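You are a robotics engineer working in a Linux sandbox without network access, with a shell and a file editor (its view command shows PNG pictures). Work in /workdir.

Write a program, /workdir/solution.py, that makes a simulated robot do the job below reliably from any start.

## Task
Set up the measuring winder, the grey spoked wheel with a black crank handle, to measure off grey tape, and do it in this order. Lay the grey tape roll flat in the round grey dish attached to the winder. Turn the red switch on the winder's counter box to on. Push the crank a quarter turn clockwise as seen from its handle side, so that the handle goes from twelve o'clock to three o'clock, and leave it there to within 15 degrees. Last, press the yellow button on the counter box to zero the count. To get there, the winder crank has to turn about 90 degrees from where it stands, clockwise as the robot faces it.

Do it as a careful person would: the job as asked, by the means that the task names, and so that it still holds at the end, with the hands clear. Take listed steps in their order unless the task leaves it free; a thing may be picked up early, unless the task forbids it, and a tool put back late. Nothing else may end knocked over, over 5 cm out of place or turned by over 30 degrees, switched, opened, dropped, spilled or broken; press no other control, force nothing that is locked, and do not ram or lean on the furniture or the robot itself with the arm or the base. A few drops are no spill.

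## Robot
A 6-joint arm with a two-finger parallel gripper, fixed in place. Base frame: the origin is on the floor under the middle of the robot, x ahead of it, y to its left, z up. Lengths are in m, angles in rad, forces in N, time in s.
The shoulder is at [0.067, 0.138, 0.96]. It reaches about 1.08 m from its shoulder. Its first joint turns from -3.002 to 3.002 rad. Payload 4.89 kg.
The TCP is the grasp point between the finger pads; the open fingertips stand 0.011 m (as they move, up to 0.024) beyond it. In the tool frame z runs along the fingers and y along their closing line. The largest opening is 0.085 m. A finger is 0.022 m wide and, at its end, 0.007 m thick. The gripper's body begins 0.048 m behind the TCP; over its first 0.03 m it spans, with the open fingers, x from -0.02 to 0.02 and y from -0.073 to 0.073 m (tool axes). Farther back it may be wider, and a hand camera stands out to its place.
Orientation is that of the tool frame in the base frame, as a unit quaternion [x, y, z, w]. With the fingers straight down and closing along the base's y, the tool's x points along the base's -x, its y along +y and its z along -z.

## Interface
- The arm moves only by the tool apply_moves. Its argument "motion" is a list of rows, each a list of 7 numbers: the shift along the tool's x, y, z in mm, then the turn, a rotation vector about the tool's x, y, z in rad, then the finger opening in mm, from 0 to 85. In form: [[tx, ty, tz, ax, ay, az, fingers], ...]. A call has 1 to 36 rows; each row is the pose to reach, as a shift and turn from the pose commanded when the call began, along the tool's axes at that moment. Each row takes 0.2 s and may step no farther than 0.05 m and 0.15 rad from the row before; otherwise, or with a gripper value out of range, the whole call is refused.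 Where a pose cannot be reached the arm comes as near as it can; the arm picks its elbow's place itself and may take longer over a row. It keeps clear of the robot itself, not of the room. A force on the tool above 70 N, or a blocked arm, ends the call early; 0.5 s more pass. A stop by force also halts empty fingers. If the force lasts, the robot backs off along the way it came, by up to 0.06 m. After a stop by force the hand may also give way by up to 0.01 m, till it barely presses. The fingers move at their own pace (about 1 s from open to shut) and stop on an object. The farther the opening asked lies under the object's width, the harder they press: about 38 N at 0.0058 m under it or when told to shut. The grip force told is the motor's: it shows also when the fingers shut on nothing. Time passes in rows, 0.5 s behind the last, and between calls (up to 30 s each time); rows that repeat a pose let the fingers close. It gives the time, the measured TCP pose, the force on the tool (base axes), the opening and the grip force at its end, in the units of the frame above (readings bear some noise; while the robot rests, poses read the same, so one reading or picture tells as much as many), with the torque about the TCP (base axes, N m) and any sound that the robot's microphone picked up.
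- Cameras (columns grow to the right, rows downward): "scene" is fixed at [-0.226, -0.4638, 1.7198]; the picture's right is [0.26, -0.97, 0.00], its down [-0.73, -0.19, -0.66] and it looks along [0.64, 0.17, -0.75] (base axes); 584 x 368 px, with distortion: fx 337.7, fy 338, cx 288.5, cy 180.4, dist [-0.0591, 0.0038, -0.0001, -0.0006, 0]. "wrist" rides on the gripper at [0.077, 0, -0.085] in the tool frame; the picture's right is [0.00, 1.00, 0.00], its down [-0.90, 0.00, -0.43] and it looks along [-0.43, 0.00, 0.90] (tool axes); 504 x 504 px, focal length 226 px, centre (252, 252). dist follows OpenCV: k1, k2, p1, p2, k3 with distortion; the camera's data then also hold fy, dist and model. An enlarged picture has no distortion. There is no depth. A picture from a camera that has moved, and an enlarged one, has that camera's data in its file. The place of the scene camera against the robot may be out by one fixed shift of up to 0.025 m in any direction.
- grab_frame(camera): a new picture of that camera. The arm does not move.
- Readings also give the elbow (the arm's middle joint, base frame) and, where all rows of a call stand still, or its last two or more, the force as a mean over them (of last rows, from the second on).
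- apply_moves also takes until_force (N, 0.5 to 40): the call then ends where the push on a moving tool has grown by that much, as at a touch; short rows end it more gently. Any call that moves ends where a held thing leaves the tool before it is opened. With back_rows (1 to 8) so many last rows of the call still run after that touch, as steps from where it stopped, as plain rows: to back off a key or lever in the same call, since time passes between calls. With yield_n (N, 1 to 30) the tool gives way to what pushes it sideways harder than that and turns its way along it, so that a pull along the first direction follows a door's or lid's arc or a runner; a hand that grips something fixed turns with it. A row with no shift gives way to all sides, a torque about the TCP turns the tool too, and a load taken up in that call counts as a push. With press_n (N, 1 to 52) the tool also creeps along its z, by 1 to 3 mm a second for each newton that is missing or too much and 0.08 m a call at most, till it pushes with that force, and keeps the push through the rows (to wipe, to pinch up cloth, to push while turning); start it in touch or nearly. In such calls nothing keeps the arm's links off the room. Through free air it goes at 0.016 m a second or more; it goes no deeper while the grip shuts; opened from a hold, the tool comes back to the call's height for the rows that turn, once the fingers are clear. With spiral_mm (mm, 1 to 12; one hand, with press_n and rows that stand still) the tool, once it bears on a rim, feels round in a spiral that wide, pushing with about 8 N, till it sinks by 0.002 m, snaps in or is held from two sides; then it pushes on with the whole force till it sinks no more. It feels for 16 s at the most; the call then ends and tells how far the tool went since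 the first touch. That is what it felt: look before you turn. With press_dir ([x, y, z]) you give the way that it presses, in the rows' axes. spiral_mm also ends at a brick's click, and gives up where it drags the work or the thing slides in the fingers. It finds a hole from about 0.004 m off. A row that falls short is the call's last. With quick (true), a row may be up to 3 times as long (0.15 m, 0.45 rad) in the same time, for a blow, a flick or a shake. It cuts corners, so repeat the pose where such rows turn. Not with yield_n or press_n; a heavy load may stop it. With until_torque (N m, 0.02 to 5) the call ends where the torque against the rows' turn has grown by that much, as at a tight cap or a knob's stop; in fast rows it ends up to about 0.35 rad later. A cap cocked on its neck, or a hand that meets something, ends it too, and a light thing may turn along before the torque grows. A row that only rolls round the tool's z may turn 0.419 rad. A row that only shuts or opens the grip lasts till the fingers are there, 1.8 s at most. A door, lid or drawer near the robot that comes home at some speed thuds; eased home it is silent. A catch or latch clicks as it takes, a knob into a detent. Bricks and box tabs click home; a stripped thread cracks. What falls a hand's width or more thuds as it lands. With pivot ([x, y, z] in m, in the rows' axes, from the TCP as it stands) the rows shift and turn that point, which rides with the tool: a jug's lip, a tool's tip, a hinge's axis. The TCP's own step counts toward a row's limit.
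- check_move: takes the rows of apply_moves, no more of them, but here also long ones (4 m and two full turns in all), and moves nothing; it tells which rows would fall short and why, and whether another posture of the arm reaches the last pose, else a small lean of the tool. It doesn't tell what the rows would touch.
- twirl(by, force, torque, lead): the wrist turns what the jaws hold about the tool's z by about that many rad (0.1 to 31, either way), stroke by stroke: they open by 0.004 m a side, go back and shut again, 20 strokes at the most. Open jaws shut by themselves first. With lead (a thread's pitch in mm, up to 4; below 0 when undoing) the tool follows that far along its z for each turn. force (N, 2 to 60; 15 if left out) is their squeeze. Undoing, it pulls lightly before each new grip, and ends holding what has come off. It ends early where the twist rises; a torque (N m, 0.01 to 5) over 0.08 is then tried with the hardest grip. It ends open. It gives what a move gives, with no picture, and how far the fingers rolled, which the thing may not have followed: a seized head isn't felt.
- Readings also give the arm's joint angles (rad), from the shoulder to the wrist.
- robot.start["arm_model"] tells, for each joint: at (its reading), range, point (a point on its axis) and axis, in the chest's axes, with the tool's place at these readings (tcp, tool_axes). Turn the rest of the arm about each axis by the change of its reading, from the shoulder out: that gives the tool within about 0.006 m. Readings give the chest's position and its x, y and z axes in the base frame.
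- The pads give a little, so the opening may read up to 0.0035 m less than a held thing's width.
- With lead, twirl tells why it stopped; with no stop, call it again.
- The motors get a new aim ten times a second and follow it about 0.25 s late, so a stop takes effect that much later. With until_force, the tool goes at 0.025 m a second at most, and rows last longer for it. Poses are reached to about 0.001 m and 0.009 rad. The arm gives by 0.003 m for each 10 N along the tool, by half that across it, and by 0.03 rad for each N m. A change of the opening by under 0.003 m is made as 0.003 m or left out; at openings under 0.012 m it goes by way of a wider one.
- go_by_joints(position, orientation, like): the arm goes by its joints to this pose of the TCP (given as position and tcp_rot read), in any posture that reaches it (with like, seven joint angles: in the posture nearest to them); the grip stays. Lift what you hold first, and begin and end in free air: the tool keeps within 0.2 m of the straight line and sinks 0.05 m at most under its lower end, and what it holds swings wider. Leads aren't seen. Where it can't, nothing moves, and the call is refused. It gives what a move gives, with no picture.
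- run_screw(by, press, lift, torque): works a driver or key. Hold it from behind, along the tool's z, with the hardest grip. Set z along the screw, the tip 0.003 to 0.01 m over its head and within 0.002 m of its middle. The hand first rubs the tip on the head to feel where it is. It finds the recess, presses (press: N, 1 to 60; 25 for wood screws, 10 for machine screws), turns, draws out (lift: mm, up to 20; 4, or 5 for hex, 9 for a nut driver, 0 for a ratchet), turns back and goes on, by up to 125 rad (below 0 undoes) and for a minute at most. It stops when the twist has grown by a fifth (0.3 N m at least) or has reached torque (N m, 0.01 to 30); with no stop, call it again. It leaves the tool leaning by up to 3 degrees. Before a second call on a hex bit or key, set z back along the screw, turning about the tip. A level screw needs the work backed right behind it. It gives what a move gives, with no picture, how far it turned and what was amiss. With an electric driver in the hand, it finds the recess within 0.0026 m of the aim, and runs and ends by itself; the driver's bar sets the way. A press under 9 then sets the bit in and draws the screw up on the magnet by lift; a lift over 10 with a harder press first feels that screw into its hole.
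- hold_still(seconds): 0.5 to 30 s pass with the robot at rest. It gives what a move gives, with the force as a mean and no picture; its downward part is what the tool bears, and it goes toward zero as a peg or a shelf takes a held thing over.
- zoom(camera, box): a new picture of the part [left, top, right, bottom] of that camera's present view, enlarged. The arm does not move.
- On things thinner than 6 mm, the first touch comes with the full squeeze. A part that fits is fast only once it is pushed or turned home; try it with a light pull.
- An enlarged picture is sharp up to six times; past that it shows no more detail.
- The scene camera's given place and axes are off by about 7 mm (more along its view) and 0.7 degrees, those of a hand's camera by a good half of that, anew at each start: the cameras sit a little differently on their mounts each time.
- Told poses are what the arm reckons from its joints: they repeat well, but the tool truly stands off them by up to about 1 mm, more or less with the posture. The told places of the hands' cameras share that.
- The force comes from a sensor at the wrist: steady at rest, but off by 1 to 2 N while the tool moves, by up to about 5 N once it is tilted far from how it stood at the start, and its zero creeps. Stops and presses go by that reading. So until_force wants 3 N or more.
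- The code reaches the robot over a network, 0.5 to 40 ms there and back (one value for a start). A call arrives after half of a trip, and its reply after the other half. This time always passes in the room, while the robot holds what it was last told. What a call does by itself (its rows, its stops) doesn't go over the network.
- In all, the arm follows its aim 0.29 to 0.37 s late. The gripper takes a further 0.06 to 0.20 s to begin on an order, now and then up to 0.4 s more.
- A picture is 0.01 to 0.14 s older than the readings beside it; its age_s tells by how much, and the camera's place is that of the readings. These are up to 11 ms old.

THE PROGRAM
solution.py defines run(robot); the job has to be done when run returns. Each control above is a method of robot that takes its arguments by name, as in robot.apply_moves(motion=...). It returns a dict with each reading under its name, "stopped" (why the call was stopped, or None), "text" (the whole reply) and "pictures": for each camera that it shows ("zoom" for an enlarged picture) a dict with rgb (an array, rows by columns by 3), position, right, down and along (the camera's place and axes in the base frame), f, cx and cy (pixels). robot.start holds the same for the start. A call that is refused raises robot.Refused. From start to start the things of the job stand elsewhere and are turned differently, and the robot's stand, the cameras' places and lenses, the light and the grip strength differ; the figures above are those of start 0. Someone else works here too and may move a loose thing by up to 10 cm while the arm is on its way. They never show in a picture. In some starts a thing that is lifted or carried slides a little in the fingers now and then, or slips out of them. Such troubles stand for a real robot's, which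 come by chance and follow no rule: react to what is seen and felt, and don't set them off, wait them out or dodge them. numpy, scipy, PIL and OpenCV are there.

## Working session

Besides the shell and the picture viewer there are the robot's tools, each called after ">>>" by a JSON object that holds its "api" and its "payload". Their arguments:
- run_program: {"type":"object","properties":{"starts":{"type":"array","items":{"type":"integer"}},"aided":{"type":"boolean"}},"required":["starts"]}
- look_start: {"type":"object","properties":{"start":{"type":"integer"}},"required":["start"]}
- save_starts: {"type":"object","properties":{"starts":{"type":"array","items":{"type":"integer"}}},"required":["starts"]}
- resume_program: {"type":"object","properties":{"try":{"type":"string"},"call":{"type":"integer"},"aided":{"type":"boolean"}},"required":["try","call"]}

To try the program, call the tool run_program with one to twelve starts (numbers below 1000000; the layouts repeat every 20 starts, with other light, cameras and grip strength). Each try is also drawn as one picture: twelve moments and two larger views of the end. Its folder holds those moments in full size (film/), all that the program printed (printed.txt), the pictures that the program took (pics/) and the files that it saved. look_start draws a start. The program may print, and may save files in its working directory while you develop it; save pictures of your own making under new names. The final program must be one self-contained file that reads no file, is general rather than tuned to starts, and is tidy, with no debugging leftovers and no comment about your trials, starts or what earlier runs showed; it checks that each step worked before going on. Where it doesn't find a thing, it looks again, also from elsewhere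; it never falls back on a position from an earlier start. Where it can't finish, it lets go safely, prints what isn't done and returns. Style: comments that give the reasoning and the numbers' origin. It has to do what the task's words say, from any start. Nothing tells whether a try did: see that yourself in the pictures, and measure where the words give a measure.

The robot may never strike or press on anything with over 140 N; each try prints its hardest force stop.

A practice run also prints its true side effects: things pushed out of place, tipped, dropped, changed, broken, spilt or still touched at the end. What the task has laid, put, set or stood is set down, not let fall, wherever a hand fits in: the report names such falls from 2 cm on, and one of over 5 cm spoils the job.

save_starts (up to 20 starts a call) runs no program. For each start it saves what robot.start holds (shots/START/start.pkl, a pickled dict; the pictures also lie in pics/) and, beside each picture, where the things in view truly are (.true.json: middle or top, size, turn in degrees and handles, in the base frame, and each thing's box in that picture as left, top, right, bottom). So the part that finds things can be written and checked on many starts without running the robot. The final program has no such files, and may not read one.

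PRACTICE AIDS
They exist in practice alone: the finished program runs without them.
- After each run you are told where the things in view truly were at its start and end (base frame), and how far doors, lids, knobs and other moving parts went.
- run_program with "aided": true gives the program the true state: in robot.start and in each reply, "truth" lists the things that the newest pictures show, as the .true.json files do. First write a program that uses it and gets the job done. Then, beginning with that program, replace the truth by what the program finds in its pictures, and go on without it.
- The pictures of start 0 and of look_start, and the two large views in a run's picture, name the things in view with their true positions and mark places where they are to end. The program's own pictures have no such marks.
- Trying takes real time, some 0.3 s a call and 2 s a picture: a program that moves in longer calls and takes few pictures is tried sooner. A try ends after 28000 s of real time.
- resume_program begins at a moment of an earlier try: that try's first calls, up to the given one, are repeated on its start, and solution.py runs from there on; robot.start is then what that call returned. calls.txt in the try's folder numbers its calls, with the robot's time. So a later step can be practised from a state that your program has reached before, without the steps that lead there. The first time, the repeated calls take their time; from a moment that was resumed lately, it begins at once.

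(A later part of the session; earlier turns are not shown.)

>>> {"api": "run_program", "payload": {"starts": [7], "aided": true}}

```text
start 7: the program ran to its end; ended at 568 s after 384 calls; force stops 0; side effects: none; picture: runs/018_start7/film.png
truly, at the start (base frame, m): tape roll middle [0.178, -0.663, 0.824], turned -34.0 degrees; pay-off dish top [0.4, -0.746, 0.805], turned -135.0 degrees; measuring winder power switch middle [0.666, -0.348, 0.85], turned to 0.0 degrees (shut 0.0, open 70.0); winder crank middle [0.548, -0.52, 1.024], turned to 0.0 degrees (shut 0.0, open 360.0); zero button middle [0.745, -0.279, 0.83], slid to -0.0 (shut 0.0, open 0.004); tape reel middle [0.23, -0.435, 0.808], turned -135.0 degrees
truly, at the end (base frame, m): tape roll middle [0.4, -0.742, 0.829], turned -30.0 degrees; pay-off dish top [0.4, -0.746, 0.805], turned -135.0 degrees; measuring winder power switch middle [0.666, -0.348, 0.85], turned to 0.0 degrees (shut 0.0, open 70.0); winder crank middle [0.548, -0.52, 1.024], turned to 0.0 degrees (shut 0.0, open 360.0); zero button middle [0.745, -0.279, 0.83], slid to -0.0 (shut 0.0, open 0.004); tape reel middle [0.229, -0.433, 0.808], turned -135.0 degrees
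truly, parts that move: measuring winder power switch turns from 0 (shut) to 70 (open) degrees: 0 at the start, 0 to 0 on the way, 0 at the end; winder crank turns from 0 (shut) to 360 (open) degrees: 0 at the start, 0 to 0 on the way, 0 at the end; zero button slides from 0 (shut) to 4 (open) mm: -0 at the start, -0 to -0 on the way, -0 at the end; laser marker door turns from 0 (shut) to 110 (open) degrees: 0 at the start, 0 to 0 on the way, 0 at the end
SCEN tape roll 0.0 0 [-0.284 -0.167  0.04 ] 0
SCEN tape reel 0.0 0 [-0.281 -0.165  0.008] 0
True
SCEN tape roll 0.075 0 [-0.21  -0.165  0.04 ] 0
SCEN tape reel 0.075 0 [-0.282 -0.166  0.008] 0
True
SCEN tape roll 0.105 0 [-0.182 -0.165  0.036] 16
SCEN tape reel 0.105 0 [-0.282 -0.165  0.008] 0
True
SCEN tape roll 0.11 -90 [-0.286 -0.279  0.034] 12
SCEN tape reel 0.11 -90 [-0.282 -0.165  0.008] 0
True
SCEN tape roll 0.1 90 [-0.285 -0.06   0.035] 13
SCEN tape reel 0.1 90 [-0.282 -0.165  0.008] 0
True
SCEN tape roll 0.12 -125 [-0.353 -0.274  0.032] 11
SCEN tape reel 0.12 -125 [-0.282 -0.165  0.008] 0
True
SCEN tape roll 0.095 -40 [-0.212 -0.228  0.037] 17
SCEN tape reel 0.095 -40 [-0.283 -0.164  0.008] 0
True
frame [  0.5456  -0.5159   0.8002 -44.8303] mount [-1.8  1.6 -3.7  3.9  3.1  5.3] fmax 4.5
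```

```bash
cd /workdir && ls runs | tail -5 && cat dev/main.py dev/debug.py > solution.py && python3 -c "import ast;ast.parse(open('solution.py').read())" && wc -l dev/main.py && sed -n '/^def first_bearing/,/^def read_panel/p' dev/main.py
```

```text
016_start5
016_start6
016_start9
017_start9
018_start7
783 dev/main.py
def first_bearing(scene):
    """The fixed camera is aimed at the work, so the search begins where its axis comes down to the
    height of an ordinary bench."""
    spot = scene["position"] + scene["along"] * (0.8 - scene["position"][2]) / scene["along"][2]
    return float(np.degrees(np.arctan2(spot[1], spot[0])))


def survey(arm, retries):
    """Look over the bench from above, bearing by bearing, till the winder is seen. Each retry begins
    with another view, so that a misleading one is not trusted twice."""
    radius, height = 0.52, 1.32                      # 0.18 over the wheel on an ordinary bench
    start = np.clip(first_bearing(arm.robot.start["pictures"]["scene"]), -50, 50)
    arm.frame = BASE
    views = [(0, 75), (-25, 75), (25, 75), (0, 90), (-50, 80), (50, 75), (90, 80)]
    for offset, pitch in views[retries:] + views[:retries]:
        # The robot's mast stands at its right rear and its head is at the height of the raised wrist.
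        # So the hand swings out before it rises, and past 45 degrees to the right only the tool turns.
        now = np.degrees(np.arctan2(arm.position[1], arm.position[0]))
        bearing = np.clip(start + offset, -45, 90)
        for between in np.linspace(now, bearing, int(abs(bearing - now) / 45) + 2)[1:]:
            arm.approach(turn(Z, between) @ [radius, 0, arm.position[2]])
        arm.approach(turn(Z, bearing) @ [radius, 0, height], slant(pitch, start + offset))
        frame = find_winder(arm.look())
        if frame is not None:
            return frame
    raise Setback("the winder was not seen")


def measure_winder(arm, retries):
    """Find the winder, then fix its frame and the camera's mount to about a millimetre. A mount error
    turns with the hand and the panel does not, so looks at different tool angles tell them apart."""
    arm.frame = survey(arm, retries)
    arm.move([AISLE_X, PANEL[1], arm.position[2]], slant(70))
    arm.travel(PANEL[1], slant(70))
    sightings = []
    looks = [(0.26, 65, 0, 0), (0.19, 72, 0, 0), (0.19, 58, 0, 40), (0.19, 58, -22, 0),
             (0.19, 45, 0, 0), (0.19, 58, 22, 0), (0.19, 58, 0, -40)]      # distance, pitch, yaw, roll
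    for number, (distance, *angles) in enumerate(looks):
        if number == 2 and not sightings:
            break                                    # do not go lower at what is not confirmed
        arm.point_camera(PANEL, distance, slant(*angles))
        view = arm.look_closely()
        pointer, button = find_pointer(view), find_spot(view, "yellow", BUTTON, 0.016)
        if pointer is None or button is None:
            continue
        pixel, angle = pointer
        pair = [(view.picture, SWITCH - BLADE_HEIGHT * X + POINTER_RADIUS * clock(angle), pixel, 0.0003),
                (view.picture, BUTTON + BUTTON_HEIGHT / 2 * X, button.mean(axis=0), 0.0003)]
        frame, mount, misfit = fit_winder(sightings + pair, arm.frame)
        if misfit < 4:
            sightings, arm.frame, arm.mount = sightings + pair, frame, mount
    if len(sightings) < 2 * 5:                       # five looks of the seven are enough
        raise Setback("the switch and the button were not seen well enough")


def search_roll(arm):
    """Look for the roll in front of the dish, then to both sides and farther back."""
    for y, pitch in ((DISH[1], 95), (DISH[1] - 0.2, 90), (0.0, 95), (DISH[1], 70), (0.25, 90)):
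        arm.travel(y, slant(pitch))
        view = arm.look()
        place = find_roll(view, view.hit(view.centre, 2, 0.0), 0.45)
        if place is not None:
            return place
    raise Setback("the tape roll was not seen")


def carry_route(place):
    """The roll's way into the dish: low, its underside 0.02 over the rim, and never along the bench's
    edge, so that a slip does no harm. From the wheel's side it goes round by the front of the dish."""
    front = AISLE_X + ROLL_OUTER
    corners = [place[:2]]
    if place[1] > DISH[1] + 0.08:
        if place[0] > front:
            corners.append((front, place[1]))
        corners.append((front, DISH[1]))
    return [np.array([x, y, DISH_RIM_Z + 0.02]) for x, y in corners + [DISH[:2]]]


def over(position):
    """Where the hand leaves the aisle to go down to a position."""
    return np.array([min(position[0], AISLE_X), position[1], TRAVEL_Z])


def choose_hold(arm, place):
    """The TCP's offset from the roll's place and the tool's axes for a grip on the roll's wall, since
    the roll is wider than the jaws. The tips go 0.027 down it and so stay above a reel or a rim.

    On the near wall the hand keeps away from the wheel and the bench's machines; the camera juts out
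    0.1, to the side with the more room. Where the forearm would meet the robot's mast, the left wall
    is taken instead, with the wrist leaning outwards as far as it has to."""
    wall, up = (ROLL_INNER + ROLL_OUTER) / 2, (ROLL_HEIGHT - 0.027 + TIP_REACH) * Z
    holds = [(up - wall * X, slant(90, 90 if place[1] > DISH[1] - 0.1 else -90))]
    holds += [(up + wall * Y, slant(90 + lean)) for lean in (0, 12, 24)]
    # Closer looks will still shift the place a little, so a hold with 0.015 to spare all round is best.
    for spare, (offset, axes) in product((0.015, 0.0), holds):
        around = [place + spare * (x * X + y * Y) for x, y in product((-1, 1), repeat=2)]
        way = [over(place + offset)] + [point + offset for point in [place + 0.12 * Z, *around, *carry_route(place)]]
        if arm.reaches([(point, axes) for point in way]):
            return offset, axes
    raise Setback("the tape roll lies out of the arm's reach")


def holds_roll(arm):
    """The wall is 0.017 thick, and up to 0.03 between the pads while the roll leans."""
    return arm.opening == 0 and 0.010 < arm.width < 0.034


def pick_roll(arm):
    """Grip the roll; gives its place and the hold's offset. Someone may move it meanwhile, so it is
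    followed down to the last centimetres, and the hand only goes on while the looks agree."""
    place = search_roll(arm)
    offset, axes = choose_hold(arm, place)
    arm.move(over(place + offset), axes)
    arm.move(place + offset + 0.16 * Z, axes)
    for height, tolerance in ((0.12, 0.03), (0.06, 0.012)):      # at 0.06 the tips are 0.03 over the roll
        arm.move(place + offset + height * Z, axes)
        seen = find_roll(arm.look(), place, 0.05)
        if seen is None or np.linalg.norm((seen - place)[:2]) > tolerance:
            raise Setback("the tape roll is no longer where it was seen")
        place = seen
    arm.grip(WALL_OPENING)
    arm.move(place + offset + 0.05 * Z, axes)
    if arm.feel(place + offset, force=6, step=0.004):
        raise Setback("the fingers met something on their way round the roll's wall")
    arm.grip(0.0)
    if not holds_roll(arm):
        raise Setback(f"the fingers shut to {arm.width:.3f} m, which is not the roll's wall")
    return place, offset


def carry_roll(arm, place, offset):
    for point in carry_route(place):
        arm.move(point + offset, step=0.015)
        if not holds_roll(arm):
            raise Setback("the tape roll slipped out of the fingers")


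def set_down(arm):
    """Lower what is held till it bears, open, and lift the fingers out of it. The roll may have slid in
    the grip, so the way down is felt, at most till the fingertips are about to touch."""
    if holds_roll(arm):
        arm.feel([*arm.position[:2], DISH[2] + TIP_REACH + 0.004], force=5, step=0.002)
    arm.grip(max(arm.opening, WALL_OPENING))
    arm.move([*arm.position[:2], max(arm.position[2], 0.16)], step=0.02)


def lay_roll(arm, _):
    try:
        carry_roll(arm, *pick_roll(arm))
    finally:
        set_down(arm)
    arm.grip(OPEN)
    place = find_roll(arm.look(), DISH, 0.12)
    # With its ring facing up and this near the middle, it cannot be resting on the rim.
    if place is None or np.linalg.norm((place - DISH)[:2]) > DISH_RADIUS - ROLL_OUTER - 0.02:
        raise Setback("the tape roll is not seen lying flat in the dish")


def read_panel(arm):
```

```bash
cd /workdir && sed -i '/    arm.move(place + offset + 0.16 \* Z, axes)/d' dev/main.py && cat dev/main.py dev/debug.py > solution.py && cat > dev/rep.sh <<'EOF'
#!/bin/bash
for d in runs/$1_*; do echo "$d hold $(grep -E "choose_hold" $d/log.txt | cut -c15- | tr -d ' \n') $(grep -E "^joints" $d/log.txt)"
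echo "   looks ok $(grep -c 'find_pointer -35' $d/log.txt) misfit $(grep fit_winder $d/log.txt | tail -1 | sed 's/.*, //') $(grep -E "None|find_pointer [0-9]|find_handle|read_display" $d/log.txt | cut -c4-30 | sed 's/find_//;s/read_display//;s/\(\.[0-9]\)[0-9]*/\1/' | tr '\n' '|')"; grep -E "out of reach" $d/log.txt | cut -c1-170; done
EOF
chmod +x dev/rep.sh
```

```text
(no output)
```

>>> {"api": "run_program", "payload": {"starts": [20,21,22,23,24,25,26,27,28,29,30,31]}}

```text
start 20: the program ran to its end; ended at 199 s after 142 calls; force stops 0; side effects: none; picture: runs/019_start20/film.png
truly, at the start (base frame, m): tape roll middle [0.151, -0.491, 0.824], turned -23.0 degrees; pay-off dish top [0.4, -0.675, 0.805], turned -135.0 degrees; measuring winder power switch middle [0.666, -0.277, 0.85], turned to 0.0 degrees (shut 0.0, open 70.0); winder crank middle [0.548, -0.449, 1.024], turned to 0.0 degrees (shut 0.0, open 360.0); zero button middle [0.745, -0.208, 0.83], slid to -0.0 (shut 0.0, open 0.004)
truly, at the end (base frame, m): tape roll middle [0.397, -0.672, 0.829], turned -26.0 degrees; measuring winder power switch middle [0.666, -0.277, 0.85], turned to 70.0 degrees (shut 0.0, open 70.0); winder crank middle [0.546, -0.452, 1.02], turned to 89.5 degrees (shut 0.0, open 360.0); zero button middle [0.745, -0.208, 0.83], slid to -0.0 (shut 0.0, open 0.004); wiping cloth middle [0.496, -0.075, 0.801], its own corners [[0.492, 0.03, 0.801], [0.397, -0.096, 0.801], [0.497, -0.176, 0.801], [0.592, -0.049, 0.801]], 100% lying open; parts box middle [0.693, 0.085, 0.83], turned -135.0 degrees; parts box middle [0.813, -0.035, 0.83], turned -135.0 degrees
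truly, parts that move: measuring winder power switch turns from 0 (shut) to 70 (open) degrees: 0 at the start, 0 to 70 on the way, 70 at the end; winder crank turns from 0 (shut) to 360 (open) degrees: 0 at the start, 0 to 89.5 on the way, 89.5 at the end; zero button slides from 0 (shut) to 4 (open) mm: -0 at the start, -0 to 4 on the way, -0 at the end; laser marker door turns from 0 (shut) to 110 (open) degrees: 0 at the start, 0 to 0 on the way, 0 at the end
Setback: the hand was stopped (stopped in row 5: the held thing left the tool; the commanded pose is now the measured one).
Setback: the tape roll is no longer where it was seen.
The winder is set up.
frame [  0.544   -0.444    0.8003 -45.1715] mount [-3.   0.4  3.8 -4.3  9.2  6.5] fmax 20.4

start 21: the program ran to its end; ended at 166 s after 113 calls; force stops 0; side effects: none; picture: runs/019_start21/film.png
truly, at the start (base frame, m): tape roll middle [0.321, -0.492, 0.824], turned -17.0 degrees; pay-off dish top [0.435, -0.781, 0.805], turned -135.0 degrees; measuring winder power switch middle [0.701, -0.383, 0.85], turned to 0.0 degrees (shut 0.0, open 70.0); winder crank middle [0.584, -0.556, 1.024], turned to 0.0 degrees (shut 0.0, open 360.0)
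truly, at the end (base frame, m): tape roll middle [0.435, -0.782, 0.829], turned -18.0 degrees; measuring winder power switch middle [0.701, -0.383, 0.85], turned to 70.0 degrees (shut 0.0, open 70.0); winder crank middle [0.581, -0.558, 1.02], turned to 89.9 degrees (shut 0.0, open 360.0); zero button middle [0.781, -0.314, 0.83], slid to -0.0 (shut 0.0, open 0.004); wiping cloth middle [0.531, -0.181, 0.801], its own corners [[0.527, -0.076, 0.801], [0.433, -0.202, 0.801], [0.533, -0.282, 0.801], [0.627, -0.155, 0.801]], 100% lying open; parts box middle [0.728, -0.021, 0.83], turned -135.0 degrees; parts box middle [0.849, -0.141, 0.83], turned -135.0 degrees; tape reel middle [0.403, -0.332, 0.808], turned -135.0 degrees
truly, parts that move: measuring winder power switch turns from 0 (shut) to 70 (open) degrees: 0 at the start, 0 to 70 on the way, 70 at the end; winder crank turns from 0 (shut) to 360 (open) degrees: 0 at the start, 0 to 89.9 on the way, 89.9 at the end; zero button slides from 0 (shut) to 4 (open) mm: -0 at the start, -0 to 4 on the way, -0 at the end
The winder is set up.
frame [  0.5811  -0.5512   0.7989 -44.6732] mount [-0.6  1.   1.8 -0.2 -3.6  7.6] fmax 18.1

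start 22: the program ran to its end; ended at 156 s after 112 calls; force stops 0; side effects: none; picture: runs/019_start22/film.png
truly, at the start (base frame, m): tape roll middle [0.32, -0.511, 0.824], turned -77.0 degrees; pay-off dish top [0.4, -0.675, 0.805], turned -135.0 degrees; measuring winder power switch middle [0.666, -0.277, 0.85], turned to 0.0 degrees (shut 0.0, open 70.0); winder crank middle [0.548, -0.449, 1.024], turned to 0.0 degrees (shut 0.0, open 360.0); zero button middle [0.745, -0.208, 0.83], slid to -0.0 (shut 0.0, open 0.004)
truly, at the end (base frame, m): tape roll middle [0.398, -0.672, 0.829], turned -77.0 degrees; measuring winder power switch middle [0.666, -0.277, 0.85], turned to 70.0 degrees (shut 0.0, open 70.0); winder crank middle [0.546, -0.452, 1.02], turned to 89.6 degrees (shut 0.0, open 360.0); zero button middle [0.745, -0.208, 0.83], slid to -0.0 (shut 0.0, open 0.004); wiping cloth middle [0.496, -0.075, 0.801], its own corners [[0.492, 0.03, 0.801], [0.397, -0.096, 0.801], [0.497, -0.176, 0.801], [0.592, -0.049, 0.801]], 100% lying open; parts box middle [0.693, 0.085, 0.83], turned -135.0 degrees; parts box middle [0.813, -0.035, 0.83], turned -135.0 degrees; tape reel middle [0.295, -0.299, 0.808], turned -135.0 degrees
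truly, parts that move: measuring winder power switch turns from 0 (shut) to 70 (open) degrees: 0 at the start, 0 to 70 on the way, 70 at the end; winder crank turns from 0 (shut) to 360 (open) degrees: 0 at the start, 0 to 89.6 on the way, 89.6 at the end; zero button slides from 0 (shut) to 4 (open) mm: -0 at the start, -0 to 4 on the way, -0 at the end
The winder is set up.
frame [  0.5439  -0.4443   0.7993 -45.1701] mount [-0.6  0.   2.6 -3.6  6.8  6.9] fmax 18.6

start 23: the program ran to its end; ended at 156 s after 107 calls; force stops 0; side effects: none; picture: runs/019_start23/film.png
truly, at the start (base frame, m): tape roll middle [0.29, -0.628, 0.824], turned 32.0 degrees; pay-off dish top [0.435, -0.781, 0.805], turned -135.0 degrees; measuring winder power switch middle [0.701, -0.383, 0.85], turned to 0.0 degrees (shut 0.0, open 70.0); winder crank middle [0.584, -0.556, 1.024], turned to 0.0 degrees (shut 0.0, open 360.0)
truly, at the end (base frame, m): tape roll middle [0.432, -0.778, 0.829], turned 29.0 degrees; pay-off dish top [0.435, -0.781, 0.805], turned -135.0 degrees; measuring winder power switch middle [0.701, -0.383, 0.85], turned to 70.0 degrees (shut 0.0, open 70.0); winder crank middle [0.581, -0.558, 1.02], turned to 90.7 degrees (shut 0.0, open 360.0); zero button middle [0.781, -0.314, 0.83], slid to -0.0 (shut 0.0, open 0.004); wiping cloth middle [0.531, -0.181, 0.801], its own corners [[0.527, -0.076, 0.801], [0.433, -0.202, 0.801], [0.533, -0.282, 0.801], [0.627, -0.155, 0.801]], 100% lying open; parts box middle [0.728, -0.021, 0.83], turned -135.0 degrees; parts box middle [0.849, -0.141, 0.83], turned -135.0 degrees; tape reel middle [0.397, -0.338, 0.808], turned -135.0 degrees
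truly, parts that move: measuring winder power switch turns from 0 (shut) to 70 (open) degrees: 0 at the start, 0 to 70 on the way, 70 at the end; winder crank turns from 0 (shut) to 360 (open) degrees: 0 at the start, 0 to 90.7 on the way, 90.7 at the end; zero button slides from 0 (shut) to 4 (open) mm: -0 at the start, -0 to 4 on the way, -0 at the end
The winder is set up.
frame [  0.5784  -0.5506   0.8004 -45.3785] mount [-1.4 -2.3  3.9  3.7 -7.2  1.1] fmax 22.4

start 24: the program ran to its end; ended at 151 s after 107 calls; force stops 0; side effects: none; picture: runs/019_start24/film.png
truly, at the start (base frame, m): tape roll middle [0.412, -0.425, 0.824], turned 28.0 degrees; pay-off dish top [0.81, -0.245, 0.805], turned -90.0 degrees; measuring winder power switch middle [0.717, 0.225, 0.85], turned to 0.0 degrees (shut 0.0, open 70.0); winder crank middle [0.756, 0.02, 1.024], turned to 0.0 degrees (shut 0.0, open 360.0); zero button middle [0.724, 0.33, 0.83], slid to -0.0 (shut 0.0, open 0.004)
truly, at the end (base frame, m): tape roll middle [0.807, -0.246, 0.829], turned 28.0 degrees; measuring winder power switch middle [0.717, 0.225, 0.85], turned to 70.0 degrees (shut 0.0, open 70.0); winder crank middle [0.756, 0.016, 1.02], turned to 90.4 degrees (shut 0.0, open 360.0); zero button middle [0.724, 0.33, 0.83], slid to -0.0 (shut 0.0, open 0.004); wiping cloth middle [0.454, 0.248, 0.801], its own corners [[0.377, 0.319, 0.801], [0.399, 0.163, 0.801], [0.526, 0.177, 0.801], [0.504, 0.334, 0.801]], 100% lying open; parts box middle [0.48, 0.5, 0.83], turned -90.0 degrees; parts box middle [0.65, 0.5, 0.83], turned -90.0 degrees
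truly, parts that move: measuring winder power switch turns from 0 (shut) to 70 (open) degrees: 0 at the start, 0 to 70 on the way, 70 at the end; winder crank turns from 0 (shut) to 360 (open) degrees: 0 at the start, 0 to 90.4 on the way, 90.4 at the end; zero button slides from 0 (shut) to 4 (open) mm: -0 at the start, -0 to 4 on the way, -0 at the end; laser marker door turns from 0 (shut) to 110 (open) degrees: 0 at the start, 0 to 0 on the way, 0 at the end
The winder is set up.
frame [ 0.7488  0.0201  0.7983 -0.2476] mount [-1.5 -2.3  6.2 -9.1  2.   0.9] fmax 17.9

start 25: the program ran to its end; ended at 155 s after 108 calls; force stops 0; side effects: none; picture: runs/019_start25/film.png
truly, at the start (base frame, m): tape roll middle [0.069, -0.617, 0.824], turned 28.0 degrees; pay-off dish top [0.364, -0.711, 0.805], turned -135.0 degrees; measuring winder power switch middle [0.631, -0.313, 0.85], turned to 0.0 degrees (shut 0.0, open 70.0); winder crank middle [0.513, -0.485, 1.024], turned to 0.0 degrees (shut 0.0, open 360.0); zero button middle [0.71, -0.243, 0.83], slid to -0.0 (shut 0.0, open 0.004)
truly, at the end (base frame, m): tape roll middle [0.364, -0.709, 0.829], turned 28.0 degrees; pay-off dish top [0.364, -0.711, 0.805], turned -135.0 degrees; measuring winder power switch middle [0.631, -0.313, 0.85], turned to 70.0 degrees (shut 0.0, open 70.0); winder crank middle [0.51, -0.488, 1.02], turned to 89.6 degrees (shut 0.0, open 360.0); zero button middle [0.71, -0.243, 0.83], slid to -0.0 (shut 0.0, open 0.004); wiping cloth middle [0.46, -0.11, 0.801], its own corners [[0.457, -0.005, 0.801], [0.362, -0.132, 0.801], [0.462, -0.211, 0.801], [0.557, -0.085, 0.801]], 100% lying open; parts box middle [0.658, 0.049, 0.83], turned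 -135.0 degrees; parts box middle [0.778, -0.071, 0.83], turned -135.0 degrees
truly, parts that move: measuring winder power switch turns from 0 (shut) to 70 (open) degrees: 0 at the start, 0 to 70 on the way, 70 at the end; winder crank turns from 0 (shut) to 360 (open) degrees: 0 at the start, 0 to 89.6 on the way, 89.6 at the end; zero button slides from 0 (shut) to 4 (open) mm: -0 at the start, -0 to 4 on the way, -0 at the end; laser marker door turns from 0 (shut) to 110 (open) degrees: 0 at the start, 0 to 0 on the way, 0 at the end
The winder is set up.
frame [  0.509   -0.4802   0.8001 -44.9302] mount [ 2.2 -0.6  6.3  3.7  0.5  1.4] fmax 20.7

start 26: the program ran to its end; ended at 181 s after 125 calls; force stops 0; side effects: none; picture: runs/019_start26/film.png
truly, at the start (base frame, m): tape roll middle [0.221, -0.745, 0.824], turned -85.0 degrees; pay-off dish top [0.47, -0.746, 0.805], turned -135.0 degrees; measuring winder power switch middle [0.737, -0.348, 0.85], turned to 0.0 degrees (shut 0.0, open 70.0); winder crank middle [0.619, -0.52, 1.024], turned to 0.0 degrees (shut 0.0, open 360.0); zero button middle [0.816, -0.279, 0.83], slid to -0.0 (shut 0.0, open 0.004)
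truly, at the end (base frame, m): tape roll middle [0.468, -0.745, 0.829], turned -84.0 degrees; measuring winder power switch middle [0.737, -0.348, 0.85], turned to 70.0 degrees (shut 0.0, open 70.0); winder crank middle [0.616, -0.523, 1.02], turned to 90.1 degrees (shut 0.0, open 360.0); zero button middle [0.816, -0.279, 0.83], slid to -0.0 (shut 0.0, open 0.004); wiping cloth middle [0.567, -0.145, 0.801], its own corners [[0.563, -0.04, 0.801], [0.468, -0.167, 0.801], [0.568, -0.247, 0.801], [0.663, -0.12, 0.801]], 100% lying open; parts box middle [0.764, 0.014, 0.83], turned -135.0 degrees; parts box middle [0.884, -0.106, 0.83], turned -135.0 degrees
truly, parts that move: measuring winder power switch turns from 0 (shut) to 70 (open) degrees: 0 at the start, 0 to 70 on the way, 70 at the end; winder crank turns from 0 (shut) to 360 (open) degrees: 0 at the start, 0 to 90.1 on the way, 90.1 at the end; zero button slides from 0 (shut) to 4 (open) mm: -0 at the start, -0 to 4 on the way, -0 at the end; laser marker door turns from 0 (shut) to 110 (open) degrees: 0 at the start, 0 to 0 on the way, 0 at the end
Setback: the tape roll is no longer where it was seen.
The winder is set up.
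frame [  0.6138  -0.5154   0.7993 -45.0082] mount [-2.4 -5.   2.9 -1.7 -1.1  6.4] fmax 15.1

start 27: the program ran to its end; ended at 153 s after 108 calls; force stops 0; side effects: none; picture: runs/019_start27/film.png
truly, at the start (base frame, m): tape roll middle [0.178, -0.663, 0.824], turned -34.0 degrees; pay-off dish top [0.4, -0.746, 0.805], turned -135.0 degrees; measuring winder power switch middle [0.666, -0.348, 0.85], turned to 0.0 degrees (shut 0.0, open 70.0); winder crank middle [0.548, -0.52, 1.024], turned to 0.0 degrees (shut 0.0, open 360.0)
truly, at the end (base frame, m): tape roll middle [0.397, -0.745, 0.829], turned -35.0 degrees; pay-off dish top [0.4, -0.746, 0.805], turned -135.0 degrees; measuring winder power switch middle [0.666, -0.348, 0.85], turned to 70.0 degrees (shut 0.0, open 70.0); winder crank middle [0.546, -0.523, 1.02], turned to 90.2 degrees (shut 0.0, open 360.0); zero button middle [0.745, -0.279, 0.83], slid to -0.0 (shut 0.0, open 0.004); wiping cloth middle [0.496, -0.145, 0.801], its own corners [[0.492, -0.04, 0.801], [0.397, -0.167, 0.801], [0.497, -0.247, 0.801], [0.592, -0.12, 0.801]], 100% lying open; parts box middle [0.693, 0.014, 0.83], turned -135.0 degrees; parts box middle [0.813, -0.106, 0.83], turned -135.0 degrees
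truly, parts that move: measuring winder power switch turns from 0 (shut) to 70 (open) degrees: 0 at the start, 0 to 70 on the way, 70 at the end; winder crank turns from 0 (shut) to 360 (open) degrees: 0 at the start, 0 to 90.2 on the way, 90.2 at the end; zero button slides from 0 (shut) to 4 (open) mm: -0 at the start, -0 to 4 on the way, -0 at the end; laser marker door turns from 0 (shut) to 110 (open) degrees: 0 at the start, 0 to 0 on the way, 0 at the end
The winder is set up.
frame [  0.5431  -0.5157   0.7993 -45.1978] mount [ 3.7 -0.2  1.4 -7.7  2.8  4.9] fmax 18.6

start 28: the program ran to its end; ended at 186 s after 127 calls; force stops 0; side effects: none; picture: runs/019_start28/film.png
truly, at the start (base frame, m): tape roll middle [0.198, -0.668, 0.824], turned 52.0 degrees; pay-off dish top [0.4, -0.675, 0.805], turned -135.0 degrees; measuring winder power switch middle [0.666, -0.277, 0.85], turned to 0.0 degrees (shut 0.0, open 70.0); winder crank middle [0.548, -0.449, 1.024], turned to 0.0 degrees (shut 0.0, open 360.0)
truly, at the end (base frame, m): tape roll middle [0.398, -0.675, 0.829], turned 52.0 degrees; measuring winder power switch middle [0.666, -0.277, 0.85], turned to 70.0 degrees (shut 0.0, open 70.0); winder crank middle [0.546, -0.452, 1.02], turned to 89.9 degrees (shut 0.0, open 360.0); zero button middle [0.745, -0.208, 0.83], slid to -0.0 (shut 0.0, open 0.004); wiping cloth middle [0.496, -0.075, 0.801], its own corners [[0.492, 0.03, 0.801], [0.397, -0.096, 0.801], [0.497, -0.176, 0.801], [0.592, -0.049, 0.801]], 100% lying open; parts box middle [0.693, 0.085, 0.83], turned -135.0 degrees; parts box middle [0.813, -0.035, 0.83], turned -135.0 degrees
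truly, parts that move: measuring winder power switch turns from 0 (shut) to 70 (open) degrees: 0 at the start, 0 to 70 on the way, 70 at the end; winder crank turns from 0 (shut) to 360 (open) degrees: 0 at the start, 0 to 89.9 on the way, 89.9 at the end; zero button slides from 0 (shut) to 4 (open) mm: -0 at the start, -0 to 4 on the way, -0 at the end; laser marker door turns from 0 (shut) to 110 (open) degrees: 0 at the start, 0 to 0 on the way, 0 at the end
Setback: the fingers met something on their way round the roll's wall.
The winder is set up.
frame [  0.5442  -0.4454   0.7992 -45.0045] mount [-1.5 -0.8  1.2 -8.1 -6.2  4.5] fmax 18.6

start 29: the program ran to its end; ended at 187 s after 145 calls; force stops 0; side effects: none; picture: runs/019_start29/film.png
truly, at the start (base frame, m): tape roll middle [0.042, -0.598, 0.824], turned 24.0 degrees; pay-off dish top [0.4, -0.675, 0.805], turned -135.0 degrees; measuring winder power switch middle [0.666, -0.277, 0.85], turned to 0.0 degrees (shut 0.0, open 70.0); winder crank middle [0.548, -0.449, 1.024], turned to 0.0 degrees (shut 0.0, open 360.0)
truly, at the end (base frame, m): tape roll middle [0.399, -0.667, 0.829], turned 27.0 degrees; measuring winder power switch middle [0.666, -0.277, 0.85], turned to 70.0 degrees (shut 0.0, open 70.0); winder crank middle [0.546, -0.452, 1.02], turned to 89.8 degrees (shut 0.0, open 360.0); zero button middle [0.745, -0.208, 0.83], slid to -0.0 (shut 0.0, open 0.004); wiping cloth middle [0.496, -0.075, 0.801], its own corners [[0.492, 0.03, 0.801], [0.397, -0.096, 0.801], [0.497, -0.176, 0.801], [0.592, -0.049, 0.801]], 100% lying open; parts box middle [0.693, 0.085, 0.83], turned -135.0 degrees; parts box middle [0.813, -0.035, 0.83], turned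 -135.0 degrees
truly, parts that move: measuring winder power switch turns from 0 (shut) to 70 (open) degrees: 0 at the start, 0 to 70 on the way, 70 at the end; winder crank turns from 0 (shut) to 360 (open) degrees: 0 at the start, 0 to 89.8 on the way, 89.8 at the end; zero button slides from 0 (shut) to 4 (open) mm: -0 at the start, -0 to 4 on the way, -0 at the end; laser marker door turns from 0 (shut) to 110 (open) degrees: 0 at the start, 0 to 0 on the way, 0 at the end
Setback: the hand was stopped (stopped in row 3: the held thing left the tool; the commanded pose is now the measured one).
Setback: the tape roll is no longer where it was seen.
The winder is set up.
frame [  0.5447  -0.4438   0.7994 -45.155 ] mount [-0.9  2.7 -3.8 -1.1  3.9  4.7] fmax 11.3

start 30: the program ran to its end; ended at 155 s after 108 calls; force stops 0; side effects: none; picture: runs/019_start30/film.png
truly, at the start (base frame, m): tape roll middle [0.092, -0.59, 0.824], turned -7.0 degrees; pay-off dish top [0.364, -0.711, 0.805], turned -135.0 degrees; measuring winder power switch middle [0.631, -0.313, 0.85], turned to 0.0 degrees (shut 0.0, open 70.0); winder crank middle [0.513, -0.485, 1.024], turned to 0.0 degrees (shut 0.0, open 360.0); zero button middle [0.71, -0.243, 0.83], slid to -0.0 (shut 0.0, open 0.004)
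truly, at the end (base frame, m): tape roll middle [0.36, -0.708, 0.829], turned -7.0 degrees; measuring winder power switch middle [0.631, -0.313, 0.85], turned to 70.0 degrees (shut 0.0, open 70.0); winder crank middle [0.51, -0.488, 1.02], turned to 91.3 degrees (shut 0.0, open 360.0); zero button middle [0.71, -0.243, 0.83], slid to -0.0 (shut 0.0, open 0.004); wiping cloth middle [0.46, -0.11, 0.801], its own corners [[0.457, -0.005, 0.801], [0.362, -0.132, 0.801], [0.462, -0.211, 0.801], [0.557, -0.085, 0.801]], 100% lying open; parts box middle [0.778, -0.071, 0.83], turned -135.0 degrees
truly, parts that move: measuring winder power switch turns from 0 (shut) to 70 (open) degrees: 0 at the start, 0 to 70 on the way, 70 at the end; winder crank turns from 0 (shut) to 360 (open) degrees: 0 at the start, 0 to 91.3 on the way, 91.3 at the end; zero button slides from 0 (shut) to 4 (open) mm: -0 at the start, -0 to 4 on the way, -0 at the end; laser marker door turns from 0 (shut) to 110 (open) degrees: 0 at the start, 0 to 0 on the way, 0 at the end
The winder is set up.
frame [  0.5068  -0.4788   0.7987 -45.2944] mount [-1.4  0.3 -2.1 -1.1  4.3  1.4] fmax 16.3

start 31: the program ran to its end; ended at 157 s after 108 calls; force stops 0; side effects: none; picture: runs/019_start31/film.png
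truly, at the start (base frame, m): tape roll middle [0.334, -0.43, 0.824], turned -135.0 degrees; pay-off dish top [0.4, -0.675, 0.805], turned -135.0 degrees; measuring winder power switch middle [0.666, -0.277, 0.85], turned to 0.0 degrees (shut 0.0, open 70.0); winder crank middle [0.548, -0.449, 1.024], turned to 0.0 degrees (shut 0.0, open 360.0)
truly, at the end (base frame, m): tape roll middle [0.399, -0.673, 0.829], turned -135.0 degrees; pay-off dish top [0.4, -0.675, 0.805], turned -135.0 degrees; measuring winder power switch middle [0.666, -0.277, 0.85], turned to 70.0 degrees (shut 0.0, open 70.0); winder crank middle [0.546, -0.452, 1.02], turned to 90.1 degrees (shut 0.0, open 360.0); zero button middle [0.745, -0.208, 0.83], slid to -0.0 (shut 0.0, open 0.004); wiping cloth middle [0.496, -0.075, 0.801], its own corners [[0.492, 0.03, 0.801], [0.397, -0.096, 0.801], [0.497, -0.176, 0.801], [0.592, -0.049, 0.801]], 100% lying open; parts box middle [0.693, 0.085, 0.83], turned -135.0 degrees; parts box middle [0.813, -0.035, 0.83], turned -135.0 degrees
truly, parts that move: measuring winder power switch turns from 0 (shut) to 70 (open) degrees: 0 at the start, 0 to 70 on the way, 70 at the end; winder crank turns from 0 (shut) to 360 (open) degrees: 0 at the start, 0 to 90.1 on the way, 90.1 at the end; zero button slides from 0 (shut) to 4 (open) mm: -0 at the start, -0 to 4 on the way, -0 at the end
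The winder is set up.
frame [  0.5458  -0.4451   0.8007 -45.0655] mount [ 3.1 -0.8  2.7 -0.2 -2.6 -1.3] fmax 13.4
```

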